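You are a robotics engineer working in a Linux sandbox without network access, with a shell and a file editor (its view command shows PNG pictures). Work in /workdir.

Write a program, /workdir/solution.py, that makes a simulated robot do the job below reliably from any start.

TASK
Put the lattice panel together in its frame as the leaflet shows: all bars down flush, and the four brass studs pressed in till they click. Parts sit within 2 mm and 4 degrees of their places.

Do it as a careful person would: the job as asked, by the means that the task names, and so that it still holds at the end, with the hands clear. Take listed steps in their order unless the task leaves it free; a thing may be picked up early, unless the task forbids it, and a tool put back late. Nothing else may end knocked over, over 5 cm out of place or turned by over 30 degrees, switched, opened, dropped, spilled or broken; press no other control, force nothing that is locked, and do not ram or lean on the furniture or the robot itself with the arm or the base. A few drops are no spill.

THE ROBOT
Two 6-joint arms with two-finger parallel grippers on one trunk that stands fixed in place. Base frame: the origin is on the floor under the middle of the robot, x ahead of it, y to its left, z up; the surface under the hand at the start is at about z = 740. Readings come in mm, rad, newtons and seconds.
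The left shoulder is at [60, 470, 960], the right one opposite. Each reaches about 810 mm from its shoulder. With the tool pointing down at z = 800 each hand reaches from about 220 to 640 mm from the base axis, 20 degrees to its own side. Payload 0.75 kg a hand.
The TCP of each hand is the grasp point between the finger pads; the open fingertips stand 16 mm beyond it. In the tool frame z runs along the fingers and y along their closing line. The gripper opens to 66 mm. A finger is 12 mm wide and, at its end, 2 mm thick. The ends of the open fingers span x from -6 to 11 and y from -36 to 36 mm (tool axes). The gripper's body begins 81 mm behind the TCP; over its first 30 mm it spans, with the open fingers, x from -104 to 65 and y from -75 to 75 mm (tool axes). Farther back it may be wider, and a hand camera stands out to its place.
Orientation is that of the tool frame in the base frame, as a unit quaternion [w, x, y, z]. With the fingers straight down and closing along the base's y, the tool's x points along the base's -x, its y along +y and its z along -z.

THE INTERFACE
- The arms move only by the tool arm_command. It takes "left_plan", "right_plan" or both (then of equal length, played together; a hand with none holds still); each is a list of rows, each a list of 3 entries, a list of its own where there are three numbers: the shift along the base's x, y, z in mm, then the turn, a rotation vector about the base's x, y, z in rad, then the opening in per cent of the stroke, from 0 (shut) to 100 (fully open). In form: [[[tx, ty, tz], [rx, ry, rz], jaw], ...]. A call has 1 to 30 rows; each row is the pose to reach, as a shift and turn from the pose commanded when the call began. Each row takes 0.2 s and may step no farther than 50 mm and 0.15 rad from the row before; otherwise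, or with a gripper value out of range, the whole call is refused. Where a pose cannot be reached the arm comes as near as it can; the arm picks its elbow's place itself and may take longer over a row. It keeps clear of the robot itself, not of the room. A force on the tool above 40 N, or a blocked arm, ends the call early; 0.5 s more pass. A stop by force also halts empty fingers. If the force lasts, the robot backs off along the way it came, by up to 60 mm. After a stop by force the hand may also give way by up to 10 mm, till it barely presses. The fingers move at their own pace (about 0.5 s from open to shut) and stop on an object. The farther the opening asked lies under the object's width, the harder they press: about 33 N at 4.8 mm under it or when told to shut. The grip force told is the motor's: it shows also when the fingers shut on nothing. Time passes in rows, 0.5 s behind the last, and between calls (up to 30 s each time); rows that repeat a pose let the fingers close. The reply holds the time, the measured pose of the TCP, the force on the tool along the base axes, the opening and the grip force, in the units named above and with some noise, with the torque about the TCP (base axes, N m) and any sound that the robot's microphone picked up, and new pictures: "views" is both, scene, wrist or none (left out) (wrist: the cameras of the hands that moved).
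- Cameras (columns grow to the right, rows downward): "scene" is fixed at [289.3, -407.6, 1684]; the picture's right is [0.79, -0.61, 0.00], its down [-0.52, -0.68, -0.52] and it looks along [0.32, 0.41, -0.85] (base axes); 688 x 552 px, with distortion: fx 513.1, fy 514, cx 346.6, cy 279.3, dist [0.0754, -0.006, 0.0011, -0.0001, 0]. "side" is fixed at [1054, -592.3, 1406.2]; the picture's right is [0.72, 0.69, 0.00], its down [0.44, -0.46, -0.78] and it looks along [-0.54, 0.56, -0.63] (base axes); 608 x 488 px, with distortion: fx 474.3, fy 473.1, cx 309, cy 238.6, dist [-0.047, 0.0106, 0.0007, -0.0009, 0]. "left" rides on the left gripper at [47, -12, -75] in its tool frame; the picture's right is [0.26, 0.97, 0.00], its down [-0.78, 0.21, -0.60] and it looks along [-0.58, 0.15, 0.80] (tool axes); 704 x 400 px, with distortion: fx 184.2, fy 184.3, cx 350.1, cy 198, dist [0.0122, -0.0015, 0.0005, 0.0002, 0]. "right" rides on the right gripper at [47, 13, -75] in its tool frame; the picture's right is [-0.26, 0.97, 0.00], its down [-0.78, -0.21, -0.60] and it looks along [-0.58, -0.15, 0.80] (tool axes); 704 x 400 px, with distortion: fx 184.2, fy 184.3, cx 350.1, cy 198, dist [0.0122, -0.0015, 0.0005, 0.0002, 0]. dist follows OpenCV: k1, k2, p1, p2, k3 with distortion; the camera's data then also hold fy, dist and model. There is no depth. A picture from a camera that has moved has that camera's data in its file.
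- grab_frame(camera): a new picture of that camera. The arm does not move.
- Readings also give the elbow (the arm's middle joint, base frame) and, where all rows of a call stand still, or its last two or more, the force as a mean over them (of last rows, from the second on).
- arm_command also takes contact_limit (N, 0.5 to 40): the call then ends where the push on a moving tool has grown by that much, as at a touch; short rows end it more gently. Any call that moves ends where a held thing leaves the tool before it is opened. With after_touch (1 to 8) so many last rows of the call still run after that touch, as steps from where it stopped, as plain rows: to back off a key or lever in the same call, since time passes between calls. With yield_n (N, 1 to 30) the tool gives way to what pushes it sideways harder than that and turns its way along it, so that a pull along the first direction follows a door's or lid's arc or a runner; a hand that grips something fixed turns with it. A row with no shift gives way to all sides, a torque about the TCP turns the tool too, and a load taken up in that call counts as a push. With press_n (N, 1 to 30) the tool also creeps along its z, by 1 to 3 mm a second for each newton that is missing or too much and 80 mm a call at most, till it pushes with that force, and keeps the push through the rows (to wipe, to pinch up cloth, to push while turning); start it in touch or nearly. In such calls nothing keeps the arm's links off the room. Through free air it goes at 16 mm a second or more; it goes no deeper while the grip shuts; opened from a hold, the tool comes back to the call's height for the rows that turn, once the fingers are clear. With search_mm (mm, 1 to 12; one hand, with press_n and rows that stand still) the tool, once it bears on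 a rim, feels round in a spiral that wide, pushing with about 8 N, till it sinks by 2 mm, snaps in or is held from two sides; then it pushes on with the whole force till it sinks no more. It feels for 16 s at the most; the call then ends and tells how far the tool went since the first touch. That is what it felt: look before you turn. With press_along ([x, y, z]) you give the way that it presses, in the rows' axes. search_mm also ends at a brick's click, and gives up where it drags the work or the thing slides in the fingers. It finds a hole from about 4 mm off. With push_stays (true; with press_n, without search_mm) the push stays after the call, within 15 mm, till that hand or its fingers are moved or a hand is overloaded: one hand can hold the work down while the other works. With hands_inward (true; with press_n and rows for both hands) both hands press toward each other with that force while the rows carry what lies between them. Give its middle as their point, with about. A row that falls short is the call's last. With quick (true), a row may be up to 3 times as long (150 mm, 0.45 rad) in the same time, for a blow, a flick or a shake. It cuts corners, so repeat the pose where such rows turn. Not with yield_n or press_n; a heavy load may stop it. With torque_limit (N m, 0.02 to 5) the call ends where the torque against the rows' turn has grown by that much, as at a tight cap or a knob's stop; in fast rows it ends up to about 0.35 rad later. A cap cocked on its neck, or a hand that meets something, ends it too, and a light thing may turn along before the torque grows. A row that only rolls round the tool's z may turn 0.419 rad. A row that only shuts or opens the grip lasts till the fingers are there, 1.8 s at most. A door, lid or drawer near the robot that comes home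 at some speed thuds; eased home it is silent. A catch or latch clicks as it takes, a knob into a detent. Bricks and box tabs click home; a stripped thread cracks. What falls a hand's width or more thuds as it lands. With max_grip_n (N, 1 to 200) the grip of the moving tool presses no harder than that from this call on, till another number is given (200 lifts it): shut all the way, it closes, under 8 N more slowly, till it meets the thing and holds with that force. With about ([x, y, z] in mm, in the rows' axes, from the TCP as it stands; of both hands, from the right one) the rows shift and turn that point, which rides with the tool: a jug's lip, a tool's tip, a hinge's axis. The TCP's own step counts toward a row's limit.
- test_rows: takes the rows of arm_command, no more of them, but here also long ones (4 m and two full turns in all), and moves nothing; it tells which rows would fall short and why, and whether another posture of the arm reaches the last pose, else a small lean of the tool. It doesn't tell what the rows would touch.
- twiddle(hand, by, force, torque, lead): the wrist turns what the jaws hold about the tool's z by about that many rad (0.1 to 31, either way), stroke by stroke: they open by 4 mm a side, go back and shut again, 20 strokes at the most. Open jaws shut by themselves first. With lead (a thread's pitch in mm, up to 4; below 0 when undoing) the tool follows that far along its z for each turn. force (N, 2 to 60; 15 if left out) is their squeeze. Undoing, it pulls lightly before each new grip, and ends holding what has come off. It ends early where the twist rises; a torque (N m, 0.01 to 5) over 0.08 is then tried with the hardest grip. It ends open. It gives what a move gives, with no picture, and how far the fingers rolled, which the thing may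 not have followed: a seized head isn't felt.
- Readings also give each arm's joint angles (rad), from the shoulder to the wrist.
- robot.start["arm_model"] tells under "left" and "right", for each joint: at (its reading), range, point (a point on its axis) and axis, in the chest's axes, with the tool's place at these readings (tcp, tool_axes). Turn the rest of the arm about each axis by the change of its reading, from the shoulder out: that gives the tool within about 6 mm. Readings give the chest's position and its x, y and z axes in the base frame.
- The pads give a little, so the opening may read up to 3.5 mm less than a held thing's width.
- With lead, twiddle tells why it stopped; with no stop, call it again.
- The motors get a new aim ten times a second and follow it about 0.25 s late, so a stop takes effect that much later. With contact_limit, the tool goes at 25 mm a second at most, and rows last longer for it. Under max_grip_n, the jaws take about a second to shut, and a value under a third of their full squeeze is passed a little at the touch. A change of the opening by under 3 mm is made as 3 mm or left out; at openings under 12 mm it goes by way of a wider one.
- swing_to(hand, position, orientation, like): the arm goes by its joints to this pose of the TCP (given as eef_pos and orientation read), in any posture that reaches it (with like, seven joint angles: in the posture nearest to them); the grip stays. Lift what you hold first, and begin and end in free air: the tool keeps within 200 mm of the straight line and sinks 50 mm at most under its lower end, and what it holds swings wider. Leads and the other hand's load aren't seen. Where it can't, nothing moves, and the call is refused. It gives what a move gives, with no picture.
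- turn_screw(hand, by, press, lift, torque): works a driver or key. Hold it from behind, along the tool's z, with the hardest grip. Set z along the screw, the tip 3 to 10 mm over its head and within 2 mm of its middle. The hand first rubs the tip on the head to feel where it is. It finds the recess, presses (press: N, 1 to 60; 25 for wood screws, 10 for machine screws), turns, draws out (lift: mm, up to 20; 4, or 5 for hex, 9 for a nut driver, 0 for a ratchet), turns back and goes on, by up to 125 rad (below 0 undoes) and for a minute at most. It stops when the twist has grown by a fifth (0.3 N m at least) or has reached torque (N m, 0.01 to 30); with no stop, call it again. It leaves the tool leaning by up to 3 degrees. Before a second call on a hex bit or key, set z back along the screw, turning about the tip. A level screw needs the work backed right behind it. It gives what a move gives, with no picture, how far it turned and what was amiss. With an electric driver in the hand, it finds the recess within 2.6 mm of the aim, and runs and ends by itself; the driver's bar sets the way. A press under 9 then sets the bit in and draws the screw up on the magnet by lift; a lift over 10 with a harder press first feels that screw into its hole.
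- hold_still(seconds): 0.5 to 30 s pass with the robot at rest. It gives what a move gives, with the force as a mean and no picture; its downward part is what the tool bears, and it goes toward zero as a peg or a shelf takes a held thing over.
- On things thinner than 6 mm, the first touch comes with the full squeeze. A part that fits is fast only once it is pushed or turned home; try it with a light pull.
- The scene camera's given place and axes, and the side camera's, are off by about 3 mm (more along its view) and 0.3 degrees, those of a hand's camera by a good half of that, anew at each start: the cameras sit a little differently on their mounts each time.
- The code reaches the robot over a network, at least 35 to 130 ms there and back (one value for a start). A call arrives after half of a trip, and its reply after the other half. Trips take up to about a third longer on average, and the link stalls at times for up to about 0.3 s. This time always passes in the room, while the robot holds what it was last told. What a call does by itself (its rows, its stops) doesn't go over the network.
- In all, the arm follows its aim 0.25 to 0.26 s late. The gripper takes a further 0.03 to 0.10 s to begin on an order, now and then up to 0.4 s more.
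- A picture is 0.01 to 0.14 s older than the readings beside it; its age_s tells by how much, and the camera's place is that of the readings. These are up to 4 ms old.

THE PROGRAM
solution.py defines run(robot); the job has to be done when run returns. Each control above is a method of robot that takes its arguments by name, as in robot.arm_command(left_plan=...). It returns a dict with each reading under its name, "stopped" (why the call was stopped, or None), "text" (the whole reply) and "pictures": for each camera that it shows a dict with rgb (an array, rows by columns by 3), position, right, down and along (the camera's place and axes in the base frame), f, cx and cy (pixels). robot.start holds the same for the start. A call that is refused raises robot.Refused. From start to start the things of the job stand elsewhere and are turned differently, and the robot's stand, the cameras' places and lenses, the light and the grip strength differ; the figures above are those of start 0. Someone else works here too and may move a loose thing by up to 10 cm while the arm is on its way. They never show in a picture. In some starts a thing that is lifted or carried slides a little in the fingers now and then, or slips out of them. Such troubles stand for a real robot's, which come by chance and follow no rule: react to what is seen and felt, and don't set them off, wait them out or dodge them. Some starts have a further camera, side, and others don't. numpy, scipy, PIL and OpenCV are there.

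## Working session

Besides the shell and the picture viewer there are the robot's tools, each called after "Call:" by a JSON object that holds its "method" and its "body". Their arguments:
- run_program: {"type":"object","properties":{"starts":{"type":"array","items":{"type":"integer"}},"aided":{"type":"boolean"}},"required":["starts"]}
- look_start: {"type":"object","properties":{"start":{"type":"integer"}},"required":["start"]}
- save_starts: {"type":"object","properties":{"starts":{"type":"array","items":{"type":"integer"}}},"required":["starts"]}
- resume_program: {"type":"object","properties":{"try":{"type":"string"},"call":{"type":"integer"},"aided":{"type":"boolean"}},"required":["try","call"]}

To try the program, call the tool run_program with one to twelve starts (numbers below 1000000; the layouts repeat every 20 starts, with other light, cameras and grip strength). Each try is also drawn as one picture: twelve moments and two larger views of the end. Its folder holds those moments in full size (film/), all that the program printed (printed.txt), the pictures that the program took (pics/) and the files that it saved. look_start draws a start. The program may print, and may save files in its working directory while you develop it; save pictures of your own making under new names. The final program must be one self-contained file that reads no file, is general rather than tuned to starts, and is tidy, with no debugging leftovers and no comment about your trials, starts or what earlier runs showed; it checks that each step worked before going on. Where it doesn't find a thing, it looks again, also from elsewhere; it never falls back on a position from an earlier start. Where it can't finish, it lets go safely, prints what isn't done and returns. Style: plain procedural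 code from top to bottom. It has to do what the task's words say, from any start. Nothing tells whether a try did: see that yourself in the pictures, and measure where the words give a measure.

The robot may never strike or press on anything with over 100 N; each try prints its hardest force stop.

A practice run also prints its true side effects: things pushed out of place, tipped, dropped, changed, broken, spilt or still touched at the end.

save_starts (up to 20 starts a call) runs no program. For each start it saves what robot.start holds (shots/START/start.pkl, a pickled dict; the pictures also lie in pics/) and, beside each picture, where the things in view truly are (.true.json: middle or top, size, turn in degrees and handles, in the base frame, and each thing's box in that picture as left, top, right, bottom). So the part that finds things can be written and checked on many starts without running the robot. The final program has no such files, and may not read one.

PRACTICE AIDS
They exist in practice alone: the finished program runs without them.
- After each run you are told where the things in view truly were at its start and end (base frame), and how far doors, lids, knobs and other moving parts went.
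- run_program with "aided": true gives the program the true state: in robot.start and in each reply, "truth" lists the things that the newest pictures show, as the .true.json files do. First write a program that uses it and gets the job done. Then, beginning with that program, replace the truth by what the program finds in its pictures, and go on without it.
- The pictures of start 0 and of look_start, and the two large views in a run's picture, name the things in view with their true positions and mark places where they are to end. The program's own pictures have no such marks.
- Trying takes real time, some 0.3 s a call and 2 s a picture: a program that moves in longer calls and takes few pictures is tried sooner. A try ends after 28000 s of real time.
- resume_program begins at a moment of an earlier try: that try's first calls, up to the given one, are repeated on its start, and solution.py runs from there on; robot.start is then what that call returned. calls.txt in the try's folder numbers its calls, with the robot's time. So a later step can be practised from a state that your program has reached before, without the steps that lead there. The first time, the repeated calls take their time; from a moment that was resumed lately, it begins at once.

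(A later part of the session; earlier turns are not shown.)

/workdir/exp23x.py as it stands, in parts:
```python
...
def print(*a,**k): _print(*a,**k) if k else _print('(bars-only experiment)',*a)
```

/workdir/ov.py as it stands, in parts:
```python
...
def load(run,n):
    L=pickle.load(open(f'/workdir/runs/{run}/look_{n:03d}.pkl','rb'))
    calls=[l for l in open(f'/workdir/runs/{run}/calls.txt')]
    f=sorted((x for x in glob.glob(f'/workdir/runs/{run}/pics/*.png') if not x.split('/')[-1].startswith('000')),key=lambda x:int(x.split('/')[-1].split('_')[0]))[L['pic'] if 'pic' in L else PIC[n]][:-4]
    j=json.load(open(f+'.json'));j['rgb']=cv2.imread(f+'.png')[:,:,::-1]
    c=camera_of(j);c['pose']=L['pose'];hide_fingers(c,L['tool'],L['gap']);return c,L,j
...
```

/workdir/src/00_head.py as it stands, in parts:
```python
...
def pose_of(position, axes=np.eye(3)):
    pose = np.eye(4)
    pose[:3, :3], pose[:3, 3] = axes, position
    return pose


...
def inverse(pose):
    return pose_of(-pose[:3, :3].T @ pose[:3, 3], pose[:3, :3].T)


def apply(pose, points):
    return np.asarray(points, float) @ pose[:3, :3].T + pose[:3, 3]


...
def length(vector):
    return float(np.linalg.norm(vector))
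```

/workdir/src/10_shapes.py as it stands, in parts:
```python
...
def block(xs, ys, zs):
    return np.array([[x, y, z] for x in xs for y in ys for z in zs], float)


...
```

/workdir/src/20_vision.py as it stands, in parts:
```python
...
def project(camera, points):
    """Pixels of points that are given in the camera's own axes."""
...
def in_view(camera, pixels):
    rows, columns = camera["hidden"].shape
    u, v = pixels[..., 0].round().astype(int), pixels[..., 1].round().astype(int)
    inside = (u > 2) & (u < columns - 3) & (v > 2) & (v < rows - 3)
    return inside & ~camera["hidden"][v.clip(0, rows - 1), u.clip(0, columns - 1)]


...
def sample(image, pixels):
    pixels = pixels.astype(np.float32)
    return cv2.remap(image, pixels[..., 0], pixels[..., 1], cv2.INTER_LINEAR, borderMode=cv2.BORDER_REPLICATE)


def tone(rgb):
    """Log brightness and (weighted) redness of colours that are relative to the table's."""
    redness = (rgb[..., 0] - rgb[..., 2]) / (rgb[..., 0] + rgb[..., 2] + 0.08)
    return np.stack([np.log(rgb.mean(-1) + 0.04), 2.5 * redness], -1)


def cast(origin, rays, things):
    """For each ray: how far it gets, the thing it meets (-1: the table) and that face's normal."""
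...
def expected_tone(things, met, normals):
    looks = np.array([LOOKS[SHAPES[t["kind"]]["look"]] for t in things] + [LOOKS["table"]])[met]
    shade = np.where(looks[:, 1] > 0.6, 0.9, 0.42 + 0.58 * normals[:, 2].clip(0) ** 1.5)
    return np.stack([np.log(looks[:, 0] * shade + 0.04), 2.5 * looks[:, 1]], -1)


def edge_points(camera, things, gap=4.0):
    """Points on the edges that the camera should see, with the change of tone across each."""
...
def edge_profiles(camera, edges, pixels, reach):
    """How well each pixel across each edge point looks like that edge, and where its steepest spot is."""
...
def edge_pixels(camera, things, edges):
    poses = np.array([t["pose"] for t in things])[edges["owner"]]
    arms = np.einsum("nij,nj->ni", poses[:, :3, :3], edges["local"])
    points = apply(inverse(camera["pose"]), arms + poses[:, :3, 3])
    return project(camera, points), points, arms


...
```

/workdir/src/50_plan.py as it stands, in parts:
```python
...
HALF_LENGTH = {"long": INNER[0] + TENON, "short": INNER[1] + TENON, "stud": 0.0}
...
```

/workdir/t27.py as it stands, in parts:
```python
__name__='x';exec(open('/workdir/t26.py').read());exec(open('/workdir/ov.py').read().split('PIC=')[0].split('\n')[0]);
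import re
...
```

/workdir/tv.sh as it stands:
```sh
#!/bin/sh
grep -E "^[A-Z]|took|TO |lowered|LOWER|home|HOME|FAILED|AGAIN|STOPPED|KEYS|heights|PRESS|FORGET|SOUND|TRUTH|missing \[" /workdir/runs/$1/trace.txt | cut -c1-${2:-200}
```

```bash
cd /workdir; cat t22.py; cat t2b.sh; cat t29.py | head -40; cat exp27.py
```

```text
exec(open('dev.py').read())
LF=np.array([[float(v) for v in l.split('[')[1].split(']')[0].split()] for l in '''0 [-40.9 172.    7.4 428.8 269.9 150.8]
1 [-21.9 169.8  -0.2 429.4 262.5 154.2]
2 [-52.  172.   -5.2 424.7 277.4 144.4]
3 [-42.4 170.3 -11.1 425.8 258.4 155.6]
4 [ 5 170  -0.4 424.  270.2 150.5]
5 [-91.2 174.8  -6.8 423.4 267.7 147.6]
6 [-32.3 164.2   1.2 424.7 253.6 159.5]
7 [-29.  159.5  -1.8 426.  263.1 153.7]
8 [-19.6 182.8   3.4 421.1 280.2 131.6]
9 [-45.9 173.7   5.9 422.5 274.7 142.7]
10 [-19.4 185.6   2.  425.1 273.2 143.8]
11 [ -3.  171.1   1.8 422.2 266.2 155.7]
12 [-46.  172.5   3.  423.2 274.9 144.3]
13 [-38.6 175.4  11.9 425.  269.1 146. ]
14 [-19.9 173.5 -13.7 424.3 277.4 137.7]
15 [-81.1 179.7   7.5 424.  274.  145. ]
16 [-51.2 183.    7.  425.3 273.7 142.7]
17 [-24.3 184.4  -8.3 435.8 261.2 153.4]
18 [-17.1 186.1   3.1 425.5 263.8 151. ]
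19 [-22.  176.5  -2.4 422.1 274.9 140.4]'''.split('\n')])
F=flat_pose(572,40,740,-np.pi/2)
def leaf(P):
    x,y,a,w,h,d=LF[st];Q=apply(inverse(F@flat_pose(x,y,0,a/200)),P);n=np.array([0,-h,d])/np.hypot(h,d)
    return np.hypot((np.abs(Q[:,0])-w/2).clip(0),(Q@n).clip(0)).min()
LOG=[]
def drive(arm,path,speed=36,opening=None,force=None):
    load=[apply(t['grip'],outline_points(t['kind'])) for t in th if t['state']=='held'];P=np.vstack([hand_points(STROKE)]+load)
    way=np.vstack([np.linspace(a,b,20) for a,b in zip([arm['joints']]+path,path)])
    LOG.append((min(leaf(apply(tool_pose(arm,j),P)) for j in way),sum(len(rows_between(arm,a,b,speed)) for a,b in zip([arm['joints']]+path,path))));arm['joints']=path[-1];return True
def go(what,arm,goal):
    LOG.clear();ok=travel(arm,th,goal);global out
    c=min([l[0] for l in LOG]+[999]);ROWS.append(sum(l[1] for l in LOG))
    if not ok or c<25 or len(LOG)>1 and what=='carry': out+=' [%s %s%s %.0f n%d]'%(what,arm['hand'][0],'' if ok else ' FAILED',c,len(LOG))
for st in map(int,sys.argv[2:]):
    s=pickle.load(open(f'shots/{st}/start.pkl','rb'));ROWS=[]
    class R: start=s
    arms=[arm_of(R,h) for h in HANDS]
    th=all_truth(st);th=[t for t in th if t['kind']=='frame']+[t for t in th if t['kind']!='frame']+[dict(kind='holder',pose=flat_pose(587,-380,758,0))]
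    for t in th:t['state']='loose'
    out='start %d'%st
    assert make_way(arms,th)
    for arm in arms:
        for v in viewpoints(arm,th): go('view',arm,v)
        assert park(arm,th)
    for kind,slot in steps_of(th)[:10]+steps_of(th)[16:]:
        for _ in range(4):
            plans=[plan_carry(arms,th,p,slot)+(p,) for p in th if p['kind']==kind and p['state']=='loose']
            if not plans: break
            cost,arm,hold,place,last,bar=min(plans,key=lambda p:p[0])
            if arm is None: out+=' NO PLAN';break
            go('take',arm,raised(bar['pose']@hold['take'],HOVER));bar.update(state='held',grip=inverse(hold['pose']))
            arm['joints']=solve(arm,raised(bar['pose']@hold['take'],HOVER))
            go('carry',arm,raised(place,HOVER)@hold['pose']);bar.update(state='loose',pose=place)
            if last and kind!='stud':
                heading=-np.sign(arm['points'][1][1])*np.radians(50);go('inspect',arm,hand_pose(slot[:3,3]+turn(UP*heading)@[-80,0,105],heading,np.radians(35)))
            if last and kind=='stud':
                LOG.clear();a,g=reach_over(arms,th,[apply(slot,UP*16)])
                if a is None: out+=' NO PRESS'
            if not make_way(arms,th): out+=' NO PARK'
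            if last:bar['state']='home';break
    print(out,'rows',sum(ROWS),flush=True)
python3 t2.py q 0 1 2 3 4 5 6 7 8 9 > /tmp/q1.txt 2>&1 &
python3 t2.py q 10 11 12 13 14 15 16 17 18 19 > /tmp/q2.txt 2>&1; wait; cat /tmp/q1.txt /tmp/q2.txt
exec(open('dev.py').read())
import re
for r in ('107','104','111'):
    D=pickle.load(open(f'runs/028_start{r}/drv.pkl','rb'));arms,th,n=pickle.load(open(sorted(glob.glob(f'runs/028_start{r}/state_*.pkl'))[-1],'rb'));A={a['hand']:a for a in arms}
    bad={int(m.group(1)):m.group(2) for m in re.finditer(r'KEYS call (\d+) .*row \d+: (.*)\)',open(f'runs/028_start{r}/trace.txt').read())};last=-9
    for d in D:
        if d['n'] in bad:
            if d['n']-last>1:
                a=A[d['h']];o=[]
                for j in (d['aim'],d['after']):
                    P=apply(forward(a,j)[0],hand_points(34));o.append(P[np.argmax((STAND_EDGE-P[:,[0,2]]).min(1))])
                P=apply(tool_pose(a,d['path'][-1]),hand_points(34))
                print(r,d['n'],d['h'],'aim',o[0].round(),'after',o[1].round(),'true %.0f'%oversteps(th,P)[1],d['after'].round(2),bad[d['n']][:70])
            last=d['n']
def run(robot):
    arms=[arm_of(robot,h) for h in HANDS];out=[];rng=np.random.default_rng(0)
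    for a in arms: take_control(a)
    first=True
    for arm in arms:
        for it in range(330):
            while True:
                p=[rng.uniform(200,480),rng.uniform(-420,420),rng.uniform(745,830)];T=hand_pose(p,rng.uniform(-np.pi,np.pi),np.radians(rng.uniform(-45,65)))
                j=solve(arm,T)
                if j is not None and j[4]>.1 and abs(j[5])<2.7 and apply(T,hand_points(34))[:,2].min()>TABLE_Z and (it%3==0 or apply(T,hand_points(34))[:,0].min()<260): break
            start=forward(arm,arm['aim'])[0];way=np.linspace(arm['aim'],j,5)[1:]
            rows=[[d[:3].tolist(),d[3:].tolist(),50] for d in (difference(forward(arm,q)[0],start) for q in way)]
            try: r=robot.test_rows(**{arm['hand']+'_plan':rows})
            except robot.Refused as e: r={'text':'REFUSED '+str(e)}
            if first or it<4: tr({k:v for k,v in r.items() if k!='pictures'});first=False
            out.append((arm['hand'],j,T,r['text']))
    _pickle.dump((out,[{k:v for k,v in a.items() if k!='robot'} for a in arms]),open('rows.pkl','wb'))
```

```bash
cd /workdir; for r in runs/028_start119 runs/028_start120 runs/028_start122; do echo == $r; ./tv.sh $(basename $r) 170 | grep -v "^SURVEY.*gone  new $" | grep -vE "  home|KEYS|  survey" | head -90; done 2>&1 | cut -c1-150 | head -250
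```

```text
== runs/028_start119
SURVEY call 2 - 5 missing [0, 0, 0] gone  new fr(570,45,-90) ho(584,-375,0) st(506,-375,0) st(558,-375,0) st(610,-375,0) st(662,-375,0) sh(705,379,88)
LOOK ROUND 5
  missing [0, 0, 0]
TAKE call 20 t 57 long [ 682.7 -184.5  752. ] right k=2 L=25 w=14 head -1 lean 25 roll 0 strain 0.1
  took True 13.1 
  TO [507.1  45.3] roll 0 head 90 lean 25 roll 0 True strain 0.1
  lowered True call 43
  heights [0.2 0.4]
TAKE call 47 t 109 long [ 597.8 -268.   752. ] right k=-2 L=35 w=28 head -90 lean 35 roll 0 strain 0.5
  took True 26.3 
  TO [549.1  45.2] roll 0 head -0 lean 35 roll 0 True strain 0.1
  lowered True call 69
  heights [0.2 0. ]
TAKE call 73 t 162 long [ 581.4 -315.9  752. ] right k=0 L=15 w=14 head -4 lean 15 roll 0 strain 0.0
  took True 13.3 
  TO [391.  -54.7] roll 0 head 90 lean 15 roll 0 False strain 0.1
  lowered True call 92
TAKE call 94 t 196 long [391.  -54.7 752. ] left k=-2 L=30 w=28 head -0 lean 30 roll 0 strain 0.2
  took True 26.3 
  TO [591.1  45.2] roll 0 head -0 lean 30 roll 0 True strain 0.1
DROPPED share 0.87 at [566.   26.7 804.6] yaw -90
  TRAVEL FAILED
  LOWER FAILED call 105 0.0
SET ASIDE
  FORGET lo(593,45,-90 Z815 PITCH 0 ROLL 1 m0.95)
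  TRUTH long teak bar [567.0, 22.0, 765.0] yaw 90.0 tilt 5 [739.0, 791.0]
SURVEY call 110 - 111 missing [0, 0, 0] gone  new lo(566,-14,90 Z768 PITCH -5 ROLL -0 m0.59)
TAKE call 111 t 222 long [565.8 -13.7 768. ] left k=2 L=30 w=28 head -0 lean 30 roll -5 strain 0.1
  took False 35.0 DOUBTED
  TRUTH long teak bar [567.0, 22.0, 765.0] yaw 90.0 tilt 5 [739.0, 791.0]
TAKE call 116 t 239 long [566.  -15.6 768.7] left k=2 L=30 w=28 head -0 lean 30 roll -5 strain 0.1
  took True 26.3 
  TO [591.1  45.2] roll 0 head -0 lean 30 roll 0 True strain 0.1
  DIP AGAIN -0.024
  DIP AGAIN 0.028
  LOWER FAILED call 157 26.8
SET ASIDE
  TO [391.  -54.7] roll 0 head -0 lean 30 roll 0 False strain 0.2
  lowered True call 166
TAKE call 169 t 353 long [391.  -54.7 752. ] left k=1 L=35 w=28 head -0 lean 35 roll 0 strain 0.3
  took False 34.3 DOUBTED
TAKE call 174 t 363 long [389.7 -56.  752. ] left k=2 L=25 w=28 head -0 lean 25 roll 0 strain 0.2
  took True 26.3 
  TO [591.1  45.2] roll 0 head -0 lean 25 roll 0 True strain 0.5
  DIP AGAIN -0.024
  DIP AGAIN 0.028
  LOWER FAILED call 212 26.7
SET ASIDE
  TO [391.  -54.7] roll 0 head -0 lean 25 roll 0 False strain 0.2
  lowered True call 221
TAKE call 223 t 476 long [391.  -54.7 752. ] left k=1 L=40 w=28 head -0 lean 40 roll 0 strain 0.3
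  took False 34.3 DOUBTED
TAKE call 227 t 485 long [392.3 -56.3 752. ] left k=1 L=35 w=28 head 0 lean 35 roll 0 strain 0.2
  took True 26.3 
  TO [591.1  45.2] roll 0 head -0 lean 35 roll 0 True strain 0.8
  DIP AGAIN -0.024
  DIP AGAIN 0.028
  LOWER FAILED call 265 26.8
SET ASIDE
  TO [392.3 -56.3] roll 0 head 0 lean 35 roll 0 False strain 0.2
  lowered True call 274
TAKE call 276 t 600 long [392.3 -56.3 752. ] left k=2 L=35 w=28 head 0 lean 35 roll 0 strain 0.3
  took False 34.3 DOUBTED
TAKE call 280 t 609 long [392. -58. 752.] left k=1 L=40 w=28 head 1 lean 40 roll 0 strain 0.3
  took True 26.3 
  TO [591.1  45.2] roll 0 head -0 lean 40 roll 0 True strain 0.2
  DIP AGAIN -0.024
  DIP AGAIN 0.028
  LOWER FAILED call 317 26.7
SET ASIDE
  TO [392. -58.] roll 0 head 1 lean 40 roll 0 False strain 0.3
  lowered True call 326
END call 327 t 724 cpu 104
== runs/028_start120
SURVEY call 2 - 5 missing [0, 0, 0] gone  new fr(583,38,-90) ho(595,-382,-0) st(517,-382,-0) st(569,-382,-0) st(621,-382,-0) st(673,-383,-0) sh(577,36
LOOK ROUND 5
  missing [0, 0, 0]
TAKE call 20 t 57 long [ 710.9 -192.1  752. ] right k=-2 L=25 w=14 head 3 lean 25 roll 0 strain 0.5
  took True 13.0 
  TO [520.   38.4] roll 0 head 90 lean 25 roll 0 True strain 0.1
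  lowered True call 46
  heights [ 0.2 -0.1]
TAKE call 50 t 112 long [ 613.6 -233.4  752. ] right k=-2 L=40 w=14 head -1 lean 40 roll 0 strain 1.6
  took True 13.0 
  TO [562.   38.1] roll 0 head 90 lean 40 roll 0 True strain 1.7
DROPPED share 0.39 at [ 427.1 -220.5  911. ] yaw 17
  TRAVEL FAILED
  LOWER FAILED call 65 0.0
SET ASIDE
  FORGET lo(422,-189,27 Z905 PITCH -21 ROLL -6 m0.78)
  TRUTH long teak bar [404.0, -204.0, 747.0] yaw 19.0 tilt 90 [740.0, 754.0]
SURVEY call 70 - 71 missing [0, 0, 0] gone  new lo(413,-205,-161 Z747 PITCH 0 ROLL 90 m0.90)
TAKE call 71 t 142 long [ 629.9 -283.9  752. ] right k=2 L=40 w=14 head -3 lean 40 roll 0 strain 1.9
  took True 13.0 
  TO [562.   38.1] roll 0 head 90 lean 40 roll 0 True strain 1.7
  lowered True call 94
  heights [-0.1  0. ]
  TRUTH long teak bar [404.0, -204.0, 747.0] yaw 19.0 tilt 90 [740.0, 754.0]
TAKE call 99 t 202 long [ 636.3 -331.3  752. ] right k=0 L=15 w=14 head -5 lean 15 roll 0 strain 0.0
  took True 13.2 
  TO [403.6 -10.8] roll 0 head 90 lean 15 roll 0 False strain 0.1
  lowered True call 115
  TRUTH long teak bar [404.0, -204.0, 747.0] yaw 19.0 tilt 90 [740.0, 754.0]
TAKE call 118 t 233 long [403.6 -10.8 752. ] left k=-1 L=35 w=28 head -0 lean 35 roll 0 strain 0.3
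  took True 26.2 
  TO [604.   37.8] roll 0 head -0 lean 35 roll 0 True strain 0.5
  lowered True call 138
  heights [0.3 0.4]
  TRUTH long teak bar [404.0, -204.0, 747.0] yaw 19.0 tilt 90 [740.0, 754.0]
TAKE call 143 t 279 long [ 414.  -203.4  747. ] right k=0 L=60 w=28 head 109 lean -30 roll 0 strain 0.1
  took True 26.2 
  TO [403.6 -10.8] roll 10 head -0 lean 50 roll 0 False strain 0.4
  FORGET lo(404,-11,90 Z753 PITCH 0 ROLL 10 m0.00)
  lowered True call 163
SURVEY call 163 - 165 missing [0, 0, 0] gone  new lo(403,-10,89)
TAKE call 165 t 318 long [402.8  -9.7 752. ] left k=2 L=40 w=28 head -1 lean 40 roll 0 strain 0.4
  took True 26.2 
  TO [646.   37.5] roll 0 head -0 lean 40 roll 0 True strain 0.1
  lowered True call 186
  heights [ 0.3 -0.2]
TAKE call 190 t 371 short [575.  358.8 752. ] left k=2 L=25 w=14 head -95 lean 25 roll 0 strain 0.4
  took True 13.0 
  TO [582.8  17. ] roll 0 head -0 lean 25 roll 0 True strain 1.9
DROPPED share 1.00 at [582.7  17.4 807.5] yaw 180
  TRAVEL FAILED
  LOWER FAILED call 203 0.0
SET ASIDE
  FORGET sh(583,15,180 Z809 PITCH -0 ROLL 1 m0.76)
SURVEY call 208 - 209 missing [0, 0, 0] gone  new sh(582,16,-1)
TAKE call 209 t 405 short [582.2  16.5 752. ] left k=-2 L=25 w=14 head -1 lean 25 roll 0 strain 4.3
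  took True 13.0 
  TO [582.8  17. ] roll 0 head -0 lean 25 roll 0 True strain 2.0
  lowered True call 236
  heights [ 0.2 -0.6]
TAKE call 241 t 464 short [505.6 399.2 752. ] left k=2 L=10 w=14 head -86 lean 10 roll 0 strain 0.3
  took True 13.0 
  TO [583.1  59. ] roll 0 head -0 lean 10 roll 0 True strain 0.4
  lowered True call 265
  heights [ 0.6 -0.6]
TAKE call 270 t 515 short [625.8 407.3 752. ] left k=2 L=10 w=14 head -93 lean 10 roll 0 strain 0.3
  took True 13.0 
  TO [583.4 101. ] roll 0 head -0 lean 10 roll 0 True strain 0.6
DROPPED share 0.60 at [638.8 212.2 820. ] yaw 139
  TRAVEL FAILED
  LOWER FAILED call 283 0.0
SET ASIDE
  FORGET sh(629,178,151 Z820 PITCH 6 ROLL -2 m0.96)
  TRUTH short ash bar [620.0, 248.0, 747.0] yaw 1.0 tilt 90 [740.0, 754.0]
SURVEY call 288 - 289 missing [0, 0, 0] gone  new sh(633,246,0 Z747 PITCH 0 ROLL 90 m0.74)
TAKE call 289 t 544 short [381.1 283.4 752. ] left k=-2 L=5 w=14 head 105 lean 5 roll 0 strain 0.7
  took True 13.0 
  TO [583.4 101. ] roll 0 head -0 lean 5 roll 0 True strain 0.8
  lowered True call 311
  heights [-0.3  1.1]
  TRUTH short ash bar [620.0, 248.0, 747.0] yaw 1.0 tilt 90 [740.0, 754.0]
TAKE call 316 t 604 short [670.2 393.4 752. ] left k=0 L=15 w=14 head -92 lean 15 roll 15 strain 0.3
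  took True 13.2 
  TO [403.6 -10.8] roll 0 head -90 lean 15 roll 0 False strain 0.1
DROPPED share 0.34 at [624.5 249.4 803.6] yaw 88
  TRAVEL FAILED
  LOWER FAILED call 328 0.0
SET ASIDE
  FORGET sh(602,199,88 Z805 PITCH -2 ROLL -8 m0.80)
  TRUTH short ash bar [620.0, 248.0, 747.0] yaw 1.0 tilt 90 [740.0, 754.0]
== runs/028_start122
SURVEY call 2 - 5 missing [0, 0, 0] gone  new fr(570,39,-90) ho(583,-382,-0) st(505,-382,-0) st(557,-382,-0) st(609,-382,-0) st(661,-382,-0) sh(435,40
LOOK ROUND 5
  missing [0, 0, 0]
SURVEY call 18 - 20 missing [0, 0, 0] gone lo(595,-185,179) new lo(509,-183,179)
TAKE call 20 t 59 long [ 509.1 -183.5  752. ] right k=2 L=25 w=14 head -1 lean 25 roll 0 strain 1.0
  took True 13.1 
  TO [506.8  39.1] roll 0 head 90 lean 25 roll 0 True strain 0.1
  lowered True call 46
  heights [0.8 0.2]
TAKE call 50 t 117 long [ 546.9 -238.8  752. ] right k=-2 L=40 w=14 head -0 lean 40 roll 0 strain 1.6
  took True 13.1 
  TO [548.8  38.9] roll 0 head 90 lean 40 roll 0 True strain 1.3
DROPPED share 0.51 at [ 390.2 -161.1  895.7] yaw 39
  TRAVEL FAILED
  LOWER FAILED call 64 0.0
SET ASIDE
  FORGET lo(387,-127,51 Z902 PITCH -23 ROLL 2 m0.76)
  TRUTH long teak bar [402.0, -167.0, 768.0] yaw 31.0 tilt 12 [738.0, 797.0]
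SURVEY call 69 - 70 missing [0, 0, 0] gone  new lo(399,-169,31 Z767 PITCH 6 ROLL 0 m0.57)
TAKE call 70 t 146 long [ 399.5 -168.7  767.1] right k=2 L=35 w=28 head 121 lean 35 roll -6 strain 0.4
  took False 34.0 DOUBTED
  TRUTH long teak bar [402.0, -167.0, 768.0] yaw 31.0 tilt 12 [738.0, 797.0]
TAKE call 75 t 161 long [ 399.3 -169.1  767.9] right k=-2 L=35 w=28 head -59 lean 35 roll 6 strain 0.7
  took True 26.4 
  TO [548.8  38.9] roll 0 head -0 lean 35 roll 0 True strain 0.1
  lowered True call 102
  heights [0.3 0.1]
TAKE call 107 t 217 long [ 625.3 -330.3  752. ] right k=0 L=15 w=14 head -2 lean 15 roll 0 strain 0.0
  took True 13.3 
  TO [390.4 -60.5] roll 0 head 90 lean 15 roll 0 False strain 0.1
DROPPED share 0.93 at [420.  -89.6 803.8] yaw -102
  TRAVEL FAILED
  LOWER FAILED call 118 0.0
SET ASIDE
  FORGET lo(391,-62,-90 Z806 PITCH 0 ROLL -0 m0.82)
  TRUTH long teak bar [404.0, -85.0, 747.0] yaw 85.0 tilt 90 [740.0, 754.0]
SURVEY call 123 - 124 missing [0, 0, 0] gone  new lo(401,-85,-95 Z747 PITCH 0 ROLL 90 m0.90)
TAKE call 124 t 244 long [ 609.1 -276.4  752. ] right k=0 L=15 w=14 head 0 lean 15 roll 0 strain 0.0
  took True 13.3 
  TO [320.6 -10.3] roll 0 head 90 lean 15 roll 0 False strain 0.1
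  lowered True call 141
  TRUTH long teak bar [404.0, -85.0, 747.0] yaw 85.0 tilt 90 [740.0, 754.0]
TAKE call 144 t 283 long [320.6 -10.3 752. ] left k=1 L=35 w=28 head -0 lean 35 roll 0 strain 0.3
  took True 26.4 
  TO [590.8  38.8] roll 0 head -0 lean 35 roll 0 True strain 0.1
  lowered True call 165
  heights [-0.1  0.2]
  TRUTH long teak bar [404.0, -85.0, 747.0] yaw 85.0 tilt 90 [740.0, 754.0]
TAKE call 170 t 331 long [402.2 -84.5 747. ] left k=0 L=40 w=28 head -6 lean 50 roll 0 strain 0.3
  took False 34.3 DOUBTED
  TRUTH long teak bar [404.0, -85.0, 747.0] yaw 85.0 tilt 90 [740.0, 754.0]
TAKE call 175 t 340 long [401.9 -84.9 747. ] right k=0 L=60 w=28 head 174 lean -30 roll 0 strain 0.2
  took True 26.4 
  TO [390.8  39.5] roll 10 head -0 lean 50 roll 0 False strain 0.3
  FORGET lo(391,39,90 Z753 PITCH 0 ROLL 10 m0.00)
  lowered True call 195
SURVEY call 195 - 197 missing [0, 0, 0] gone  new lo(389,39,90)
TAKE call 197 t 382 long [388.7  39.5 752. ] left k=2 L=35 w=28 head -0 lean 35 roll 0 strain 0.6
  took True 26.4 
  TO [632.8  38.6] roll 0 head -0 lean 35 roll 0 True strain 0.2
  lowered True call 217
  heights [0.3 0.2]
TAKE call 221 t 435 short [562.8 362.  752. ] left k=2 L=25 w=14 head -90 lean 25 roll 0 strain 0.4
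  took True 13.1 
  TO [569.7  17.8] roll 0 head -0 lean 25 roll 0 True strain 1.8
DROPPED share 1.00 at [569.2  18.5 803.4] yaw 180
  TRAVEL FAILED
  LOWER FAILED call 234 0.0
SET ASIDE
  FORGET sh(569,18,180 Z804 PITCH 0 ROLL 0 m0.70)
  TRUTH short ash bar [571.0, 21.0, 760.0] yaw 0.0 tilt 36 [746.0, 774.0]
SURVEY call 239 - 240 missing [0, 0, 0] gone  new sh(571,17,-0)
TAKE call 240 t 467 short [570.7  17.  752. ] left k=-2 L=25 w=14 head -0 lean 25 roll 0 strain 2.6
  took True 13.1 
  TO [569.7  17.8] roll 0 head -0 lean 25 roll 0 True strain 2.6
  lowered True call 260
  heights [0.4 0.1]
TAKE call 265 t 517 short [436.3 404.  752. ] left k=-2 L=10 w=14 head 64 lean 10 roll 0 strain 0.3
  took True 13.1 
  TO [569.8  59.8] roll 0 head -0 lean 10 roll 0 True strain 0.1
  lowered True call 290
  heights [-0.5  1.7]
TAKE call 295 t 568 short [605.8 377.4 752. ] left k=2 L=10 w=14 head -97 lean 10 roll 0 strain 0.3
  took True 13.1 
```

```bash
cd /workdir; sed -n '/DROPPED share 0.34/,$p' runs/028_start120/trace.txt | grep -v "settle\|  moved" | cut -c1-190 | head -120
```

```text
DROPPED share 0.34 at [624.5 249.4 803.6] yaw 88
  TRAVEL FAILED
  LOWER FAILED call 328 0.0
SET ASIDE
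  FORGET sh(602,199,88 Z805 PITCH -2 ROLL -8 m0.80)
  TRUTH short ash bar [620.0, 248.0, 747.0] yaw 1.0 tilt 90 [740.0, 754.0]
  TRUTH short ash bar [606.0, 237.0, 770.0] yaw -71.0 tilt 11 [737.0, 803.0]
SURVEY call 334 - 335 missing [0, 0, 0] gone  new sh(622,227,110 Z772 PITCH -9 ROLL -0 m0.66)
TAKE call 335 t 634 short [621.9 227.1 772. ] left k=2 L=15 w=14 head -70 lean 24 roll 0 strain 0.2
  look 337 l m0.83/715 shift 0.3 0 | m0.77/190 x 1.3 y [-0.4  0.4] z [-0.9  8.7] F [ 3.2 -0.9 -0.3]
  took False 25.1 DOUBTED
  TRUTH short ash bar [620.0, 248.0, 747.0] yaw 1.0 tilt 90 [740.0, 754.0]
  TRUTH short ash bar [606.0, 237.0, 770.0] yaw -71.0 tilt 11 [737.0, 803.0]
  survey 339 - 340 missing [0, 0, 0] gone  new 
TAKE call 340 t 650 short [621.2 228.9 775.6] left k=2 L=10 w=14 head -70 lean 17 roll 0 strain 0.1
  look 342 l m0.80/735 shift 0.2 1 | m0.74/214 x 1.2 y [-0.2  0.5] z [-0.7  4.6] F [-3.5  1.4 -0.3]
   STOPPED call 350 stopped in row 3 (left hand): the held thing left the tool; the commanded pose is now the measured one
  MOVE FAILED
  took False 0.0 
SET ASIDE
  FORGET sh(621,231,110 Z834 PITCH -5 ROLL -0 m0.74)
  TRUTH short ash bar [620.0, 248.0, 747.0] yaw 1.0 tilt 90 [740.0, 754.0]
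  TRUTH short ash bar [605.0, 237.0, 770.0] yaw -70.0 tilt 11 [737.0, 802.0]
SURVEY call 357 - 358 missing [0, 0, 0] gone  new sh(622,225,110 Z772 PITCH -10 ROLL -0 m0.61)
TAKE call 358 t 675 short [622.  225.  772.2] left k=2 L=20 w=14 head -70 lean 30 roll 0 strain 0.2
  look 360 l m0.79/801 shift 0.1 1 | m0.67/219 x 0.1 y [-0.3 -1.5] z [-1.6 -3.6] F [-1.6  0.3  0.1]
  took False 25.1 DOUBTED
  TRUTH short ash bar [620.0, 248.0, 747.0] yaw 1.0 tilt 90 [740.0, 754.0]
  TRUTH short ash bar [605.0, 237.0, 770.0] yaw -70.0 tilt 11 [737.0, 802.0]
  survey 362 - 363 missing [0, 0, 0] gone  new 
TAKE call 363 t 691 short [623.  225.  769.6] left k=2 L=15 w=14 head -70 lean 25 roll 0 strain 0.2
  look 365 l m0.78/736 shift 0.2 0 | m0.62/210 x -0.2 y [-0.6  2.5] z [2.5 3.3] F [ 1.1 -0.4 -0.2]
  took True 13.0 
  TO [583.7 143. ] roll 0 head -0 lean 15 roll 0 True strain 0.7
  look 376 l m0.74/1405 shift 0.6 2 held | m0.00/0 x 0.7 y [-1.2 -0.2] z [34.4 35.6] F [ 0.9 -0.1 -2.1]
  grip turn -0.001 (all 0.001) slide [-2.7 -0.3 -0.4] x -2.3 y [-1.4 -1. ] z [35.9 36.9]
  look 382 l m0.73/1154 shift 1.2 2 held | m0.00/0 x -3.8 y [1. 2.] z [14.1 12.4] F [-9.2  6.3 14.2]
  grip turn 0.027 (all 0.028) slide [2.6 0.2 1.1] x -1.2 y [-0.6  0.4] z [ 7.8 11.8]
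  DIP AGAIN -0.024
  look 389 l m0.74/1130 shift 0.4 0 held | m0.00/0 x -1.0 y [1.4 1.3] z [12.8 10.4] F [ 0.   1.1 12.6]
  grip turn 0.016 (all 0.044) slide [ 2.2  0.4 -0.3] x 1.5 y [-0.1  0.1] z [ 9.4 10.4]
  lowered True call 392
  finish call 392 [583.7 143. ]
  look 394 l m0.66/1533 shift 0.4 2 | m0.17/133 x 0.0 y [-0.  0.] z [0. 0.] F [ 1.3 -1.6 -1.5]
  refit m0.66/166 x 0.0 y [-0. -0.] z [12.2 12.7]
  heights [12.2 12.7]
  look 396 l m0.81/1561 shift 0.4 1 | m0.62/96 x 1.4 y [-0.5 -0.9] z [11.  11.5] F [-1.2  1.3  0.8]
  PRESS left [672.8 139.6 780.5]
    tip [-2.6  1.4  1.3] rot [ 2. 12.  3.] F [-5.6  2.8  0.5]
    tip [ 0.3 -0.4  5.6] rot [-3. -0.  0.] F [-3.4  1.2  0.2]
    tip [-0.2  0.1 -0.7] rot [-4. -1.  1.] F [0.3 0.  1.1]
    tip [-0.6  0.2 -1.1] rot [-2.  0.  1.] F [ 5.6 -2.6  5.9]
    tip [-1.7  1.1 -1.9] rot [1. 7. 1.] F [ 2.6 -1.3 11. ]
    tip [-1.7  1.3 -1.8] rot [ 4.  6. -0.] F [ 8.8 -4.6 15. ]
    tip [-1.5  0.7 -1.3] rot [-3.  4.  2.] F [ 0.8 -0.1  0.8]
    tip [-1.9  1.4 20.5] rot [-1.  5.  2.] F [-2.3  0.4 -0.6]
    tip [-1.9  1.2 52.2] rot [-2.  2.  1.] F [ 5.1 -3.  -0.1]
  look 407 l m0.73/1552 shift 0.5 1 | m0.65/174 x -0.1 y [-0.2  0.1] z [11.8 12. ] F [ 2.1 -0.6 -1.6]
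  refit m0.65/173 x -0.0 y [-0.  -0.2] z [12.2 10.8]
  heights [12.2 10.8]
  look 409 l m0.74/1459 shift 0.7 1 | m0.53/94 x -0.1 y [ 0.1 -0.1] z [12.6 10.9] F [ 1.8 -1.4 -1.9]
  PRESS left [505.3 139.4 777.3]
    tip [0.1 0.1 1.7] rot [4. 3. 1.] F [ 1.4 -1.3 -2.3]
    tip [-0.4 -0.3  3.2] rot [-1.  0. -1.] F [ 1.7 -1.  -0.4]
    tip [-0.3  0.4 -0.6] rot [ 4.  3. -1.] F [-3.   1.5  0.3]
    tip [-2.   0.9 -1.9] rot [ 7. 11. -0.] F [-0.3  0.   4.5]
    tip [-1.9  0.8 -1.9] rot [ 8. 10. -1.] F [-5.3  1.4 11.6]
    tip [-1.5  0.8 -1.9] rot [ 9.  3. -4.] F [-6.2  1.1 18.9]
    tip [-1.8  0.6 -1.6] rot [ 8.  5. -2.] F [ 0.  -0.3  0.9]
    tip [-2.3  1.4 21.4] rot [ 8.  4. -2.] F [-1.   0.2 -0.2]
    tip [-2.5  1.7 55.2] rot [ 8.  3. -2.] F [-1.5  1.6 -1.3]
  look 420 l m0.74/1617 shift 0.7 0 | m0.65/182 x -0.9 y [-0.  -0.1] z [12.2 11.8] F [ 2.6 -1.3  1.3]
  refit m0.66/180 x 0.0 y [-0. -0.] z [12.1 11.9]
  heights [12.1 11.9]
  NOT HOME
  survey 420 - 422 missing [0, 0, 0] gone  new 
TAKE call 422 t 793 short [583.7 142.9 764. ] left k=-2 L=10 w=14 head -0 lean 10 roll -0 strain 0.1
  look 424 l m0.77/1621 shift 0.6 2 | m0.89/194 x -0.6 y [-0.1 -0.3] z [0.1 0.8] F [ 0.7  0.1 -0.3]
  took True 13.0 
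  TO [583.7 143. ] roll 0 head -0 lean 10 roll 0 True strain 0.2
  look 435 l m0.74/1383 shift 0.5 3 held | m0.00/0 x -1.5 y [0.9 1.2] z [37.9 36.8] F [-3.9  4.  -1.4]
  grip turn 0.000 (all -0.000) slide [ 0.  0. -0.] x -1.1 y [1.4 1.4] z [37.7 36.7]
  look 441 l m0.72/1206 shift 0.7 3 held | m0.00/0 x 1.0 y [-1.5 -0.4] z [11.  12.8] F [-3.3  3.  10.9]
  grip turn 0.029 (all 0.029) slide [2.4 0.4 0.1] x -1.5 y [-0.3  0.8] z [11.2  6.6]
  lowered True call 444
  finish call 444 [583.7 143. ]
  look 446 l m0.72/1494 shift 0.5 0 | m0.51/128 x 0.6 y [-10.1 -10.2] z [0. 0.] F [ 0.6 -1.3  0. ]
  refit m0.66/172 x -0.0 y [ 0. -0.] z [11.8 12.3]
  heights [11.8 12.3]
  look 448 l m0.80/1616 shift 0.3 1 | m0.66/103 x -0.7 y [-0.3 -0.5] z [11.  11.3] F [-1.5  1.8 -0.1]
  PRESS left [672.7 139.6 780.2]
    tip [-0.8 -0.7  0.9] rot [ 0.  1. -2.] F [ 8.2 -5.4 -2.4]
    tip [-1.4 -0.9  4.1] rot [-2.  4. -1.] F [-0.5  0.1 -1.4]
    tip [-0.   0.2  4.6] rot [ 3. -2.  2.] F [-0.3  0.9 -1.4]
    tip [ 0.3 -0.9 -0.3] rot [ 0. -2. -1.] F [ 1.5 -0.8  0. ]
    tip [-0.6 -0.3 -0.9] rot [ 3.  4. -1.] F [ 1.2 -1.3  5.5]
    tip [-0.9  0.1 -1.2] rot [ 4.  5. -0.] F [ 3.  -3.1 11.1]
    tip [-1.4  1.  -1.3] rot [15.  7. -5.] F [ 8.3 -7.2 14.6]
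    tip [ 1.5 -0.5  0.6] rot [-2. -5. -1.] F [ 6.2 -2.6 -0.8]
    tip [ 2.4 -1.5 23.6] rot [-9. -8.  2.] F [ 7.7 -4.2 -1. ]
    tip [ 2.6 -2.1 55.7] rot [-8. -1.  3.] F [-5.4  3.  -0.9]
  look 460 l m0.74/1553 shift 0.4 1 | m0.66/172 x -1.2 y [-0.8 -0.4] z [11.3 11.1] F [-1.2  0.8 -1. ]
  refit m0.66/176 x 0.0 y [-0. -0.] z [12.1 11.5]
  heights [12.1 11.5]
  look 462 l m0.74/1413 shift 0.9 4 | m0.53/89 x -0.3 y [-0.2  0.3] z [12.2 11.5] F [-0.8 -0.7 -0.4]
  PRESS left [505.3 139.4 777.3]
    tip [-1.   2.3  2.5] rot [ 4.  3. -0.] F [-2.6  2.6 -0.9]
    tip [0.2 0.6 4.9] rot [-0.  2.  1.] F [-1.   0.4  0.2]
    tip [0.4 1.3 0.4] rot [ 4.  2. -1.] F [-3.8  1.6  0.7]
    tip [-1.5  2.2 -1.3] rot [12. 10. -1.] F [-4.7  2.   3.6]
    tip [-1.5  2.1 -1.8] rot [12. 10. -1.] F [ 0.1  3.3 13.7]
    tip [-1.3  1.5 -2. ] rot [ 6. 12.  3.] F [-4.6  8.1 18.1]
    tip [ 0.6  1.1 -1.3] rot [ 4.  2. -1.] F [ 0.9 -0.4 -1.2]
    tip [ 1.5  0.8 21.2] rot [ 5.  1. -2.] F [-3.4  2.3 -0.2]
    tip [ 3.4  0.1 55.9] rot [ 3. -8. -3.] F [ 5.5 -3.5 -0.3]
  look 473 l m0.73/1605 shift 0.8 4 | m0.66/179 x -1.4 y [-0.5 -0.3] z [11.7 12. ] F [ 2.8 -1.2  1.7]
  refit m0.68/165 x -0.0 y [-0.3 -0. ] z [11.9 12.5]
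  heights [11.9 12.5]
  NOT HOME
  survey 473 - 475 missing [0, 0, 0] gone  new 
```

```bash
cd /workdir; cat ov.py; python3 ov.py 028_start120 /tmp/a.png 1.2 2 - 365 376 424 446; tail -25 runs/028_start120/printed.txt | cut -c1-200
```

```text
# ov.py run out scale cols crop(x,y,w,h or -) n1 n2 ...   (n with suffix r: raw)
exec(open('/workdir/dev.py').read())
run,out,sc,cols,crop=sys.argv[1:6];sc=float(sc);ims=[]
PIC={9:3,26:5,40:10,33:6}
def load(run,n):
    L=pickle.load(open(f'/workdir/runs/{run}/look_{n:03d}.pkl','rb'))
    calls=[l for l in open(f'/workdir/runs/{run}/calls.txt')]
    f=sorted((x for x in glob.glob(f'/workdir/runs/{run}/pics/*.png') if not x.split('/')[-1].startswith('000')),key=lambda x:int(x.split('/')[-1].split('_')[0]))[L['pic'] if 'pic' in L else PIC[n]][:-4]
    j=json.load(open(f+'.json'));j['rgb']=cv2.imread(f+'.png')[:,:,::-1]
    c=camera_of(j);c['pose']=L['pose'];hide_fingers(c,L['tool'],L['gap']);return c,L,j
if __name__=='__main__':
  for a in sys.argv[6:]:
    n=int(a.rstrip('r'));c,L,j=load(run,n)
    im=cv2.resize(j['rgb'][:,:,::-1],None,fx=sc,fy=sc,interpolation=cv2.INTER_CUBIC) if a[-1]=='r' else overlay(c,L['things'],sc,2.5)
    if crop!='-':
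        x,y,w,h=[int(int(v)*sc) for v in crop.split(',')];im=np.ascontiguousarray(im[y:y+h,x:x+w])
    cv2.putText(im,a,(4,16),0,.55,(0,255,255),1);ims.append(im)
  cols=int(cols)
  while len(ims)%cols:ims.append(ims[0]*0)
  cv2.imwrite(out,np.vstack([np.hstack(ims[i:i+cols]) for i in range(0,len(ims),cols)]))
Not done: 0 long bars, 3 short bars and 4 studs are not home.
```

View /tmp/a.png

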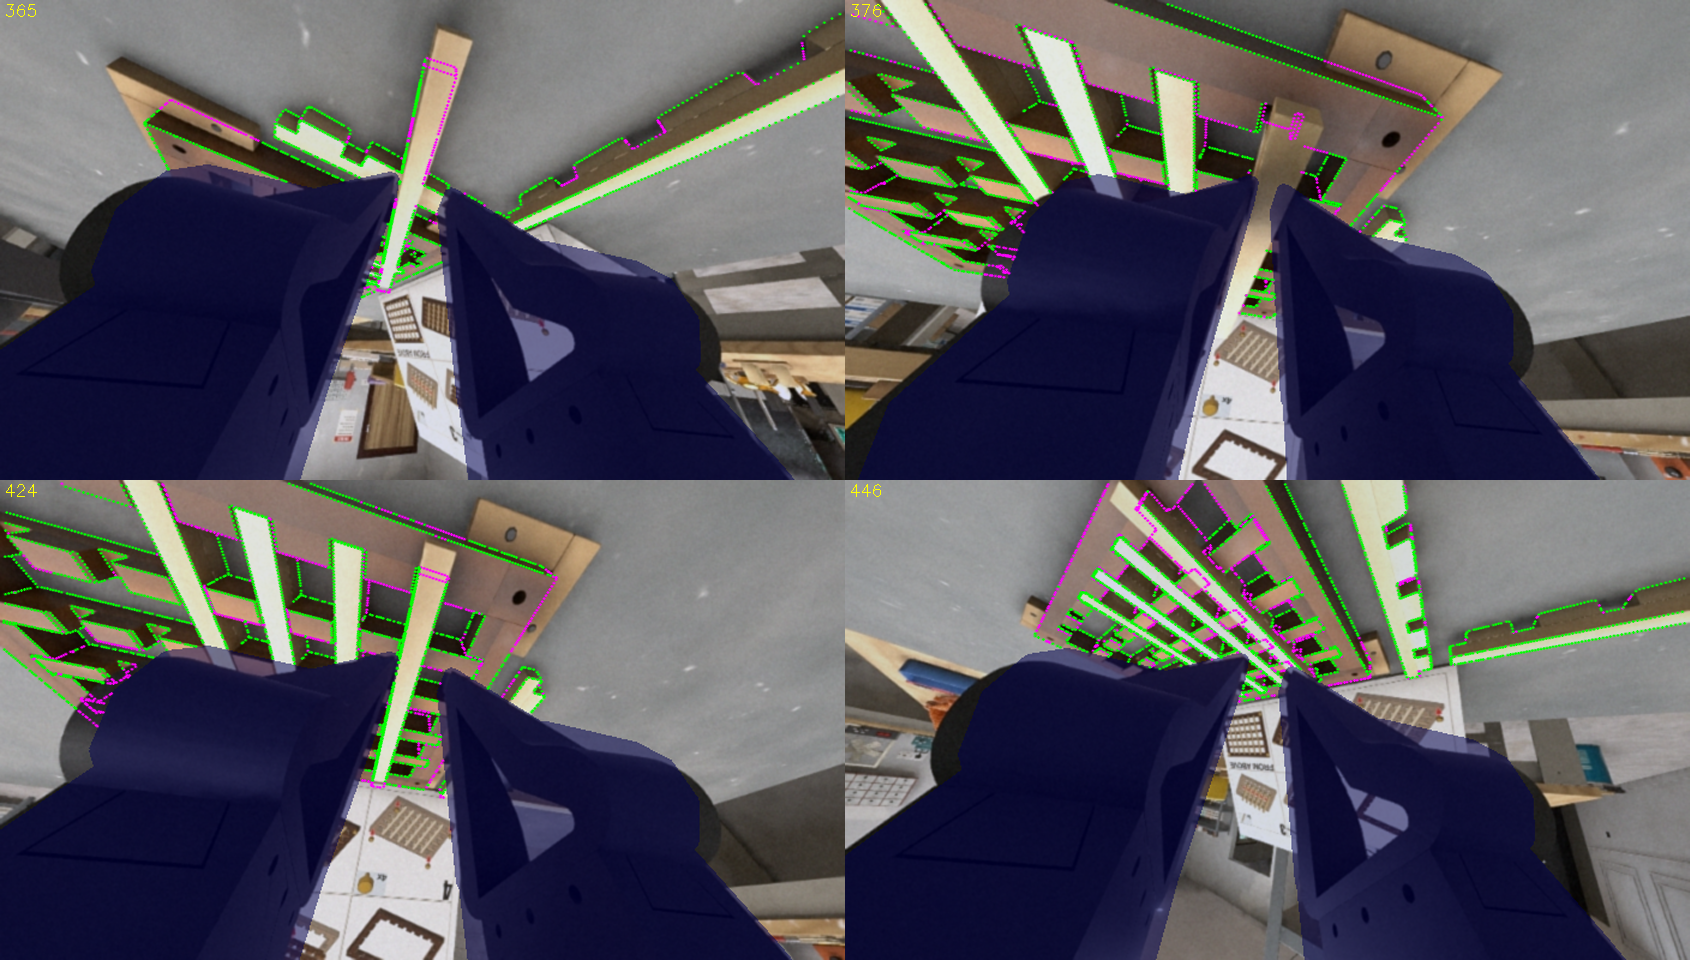

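```bash
cd /workdir; cat > t30.py <<'EOF'
# collect the sight looks of bars: (run, n, index of the bar among things)
exec(open('/workdir/dev.py').read())
import re
out=[]
for d in sorted(glob.glob('runs/02[678]_*')):
    run=d.split('/')[1];L=open(d+'/trace.txt').read().split('\n')
    for i,l in enumerate(L):
        m=re.match(r'TAKE call \d+ t \d+ (long|short) \[(.*?)\] (\w+) (k=\S+ L=\d+ w=\d+)',l)
        if m and L[i+1].startswith('  look'):
            n=int(L[i+1].split()[1]);p=np.array([float(v) for v in m.group(2).split()])
            rest='\n'.join(L[i+1:i+60]).split('TAKE call')[0]
            th=pickle.load(open(f'{d}/look_{n:03d}.pkl','rb'))['things']
            k=min((j for j,t in enumerate(th) if t['kind']==m.group(1)),key=lambda j:length(th[j]['pose'][:3,3]-p))
            status='ok' if 'lowered True' in rest and 'NOT HOME' not in rest else 'doubt' if 'DOUBTED' in rest else 'forget' if 'FORGET' in rest.split('took')[0] else 'other'
            out.append((run,n,k,m.group(1),m.group(4),status))
pickle.dump(out,open('/tmp/sights.pkl','wb'))
from collections import Counter
print(Counter((o[3],o[5]) for o in out))
EOF
python3 t30.py
cat > t31.py <<'EOF'
import sys
A=sys.argv[1:];sys.argv=['','','',1,1,'-'];__name__='x'
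exec(open('/workdir/ov.py').read())
S=pickle.load(open('/tmp/sights.pkl','rb'))
SH=np.arange(-100,101,2.)
def curves(camera,things,bar):
    others=[dict(t,backdrop=True) for t in things if t is not bar];E=[]
    for shift in SH:
        trial=[dict(bar,pose=bar['pose']@pose_of(X*shift),unsure=False)]+others
        edges=edge_points(camera,trial,2.0)
        if not len(edges['owner']): E.append((0,0));continue
        px=edge_pixels(camera,trial,edges)[0];mv=edge_pixels(camera,trial,dict(edges,local=edges['local']+X))[0]-px
        sens=np.abs((mv*edges['across']).sum(1))
        s,ex=edge_profiles(camera,edges,px,3);s=(s*(np.abs(ex)<1+sens[:,None])).max(1);k=sens>0.3*np.linalg.norm(mv,axis=1)
        E.append((s[k].sum(),k.sum()))
    # area
    eye=camera['pose'][:3,3];h=HALF_LENGTH[bar['kind']]+100
    P=apply(bar['pose'],block(np.arange(-h,h,1.),(-4,0,4),(-9,-3,3,9)));px=project(camera,apply(inverse(camera['pose']),P));ok=in_view(camera,px)&(apply(inverse(camera['pose']),P)[:,2]>12)
    P,px=P[ok],px[ok];obs=tone(sample(camera['image'],px[None])[0]);far,met,nor=cast(eye,P-eye,others);back=expected_tone(others,met,nor);T=[]
    for shift in SH:
        b=[dict(bar,pose=bar['pose']@pose_of(X*shift))];f,m,n=cast(eye,P-eye,b);mine=(m==0)&(f<far)
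        T.append((np.where(mine[:,None],expected_tone(b,m,n),back).astype(np.float16),mine))
    return dict(E=np.array(E),obs=obs,exp=np.array([t[0] for t in T]),mine=np.array([t[1] for t in T]),dist=np.linalg.norm(P-eye,axis=1),px=px)
R={}
for o in S[int(A[0])::2]:
    run,n,k=o[:3];c,L,j=load(run,n);th=L['things'];t0=time.time();R[o]=curves(c,th,th[k])
print(time.time()-t0)
pickle.dump(R,open('/tmp/curves%s.pkl'%A[0],'wb'))
EOF
(timeout 560 python3 t31.py 0 & timeout 560 python3 t31.py 1; wait)
```

```text
Counter({('short', 'ok'): 180, ('long', 'ok'): 175, ('long', 'other'): 24, ('long', 'doubt'): 18, ('short', 'doubt'): 15, ('short', 'other'): 13, ('long', 'forget'): 4, ('short', 'forget'): 1})
0.8205678462982178
1.0374855995178223
```

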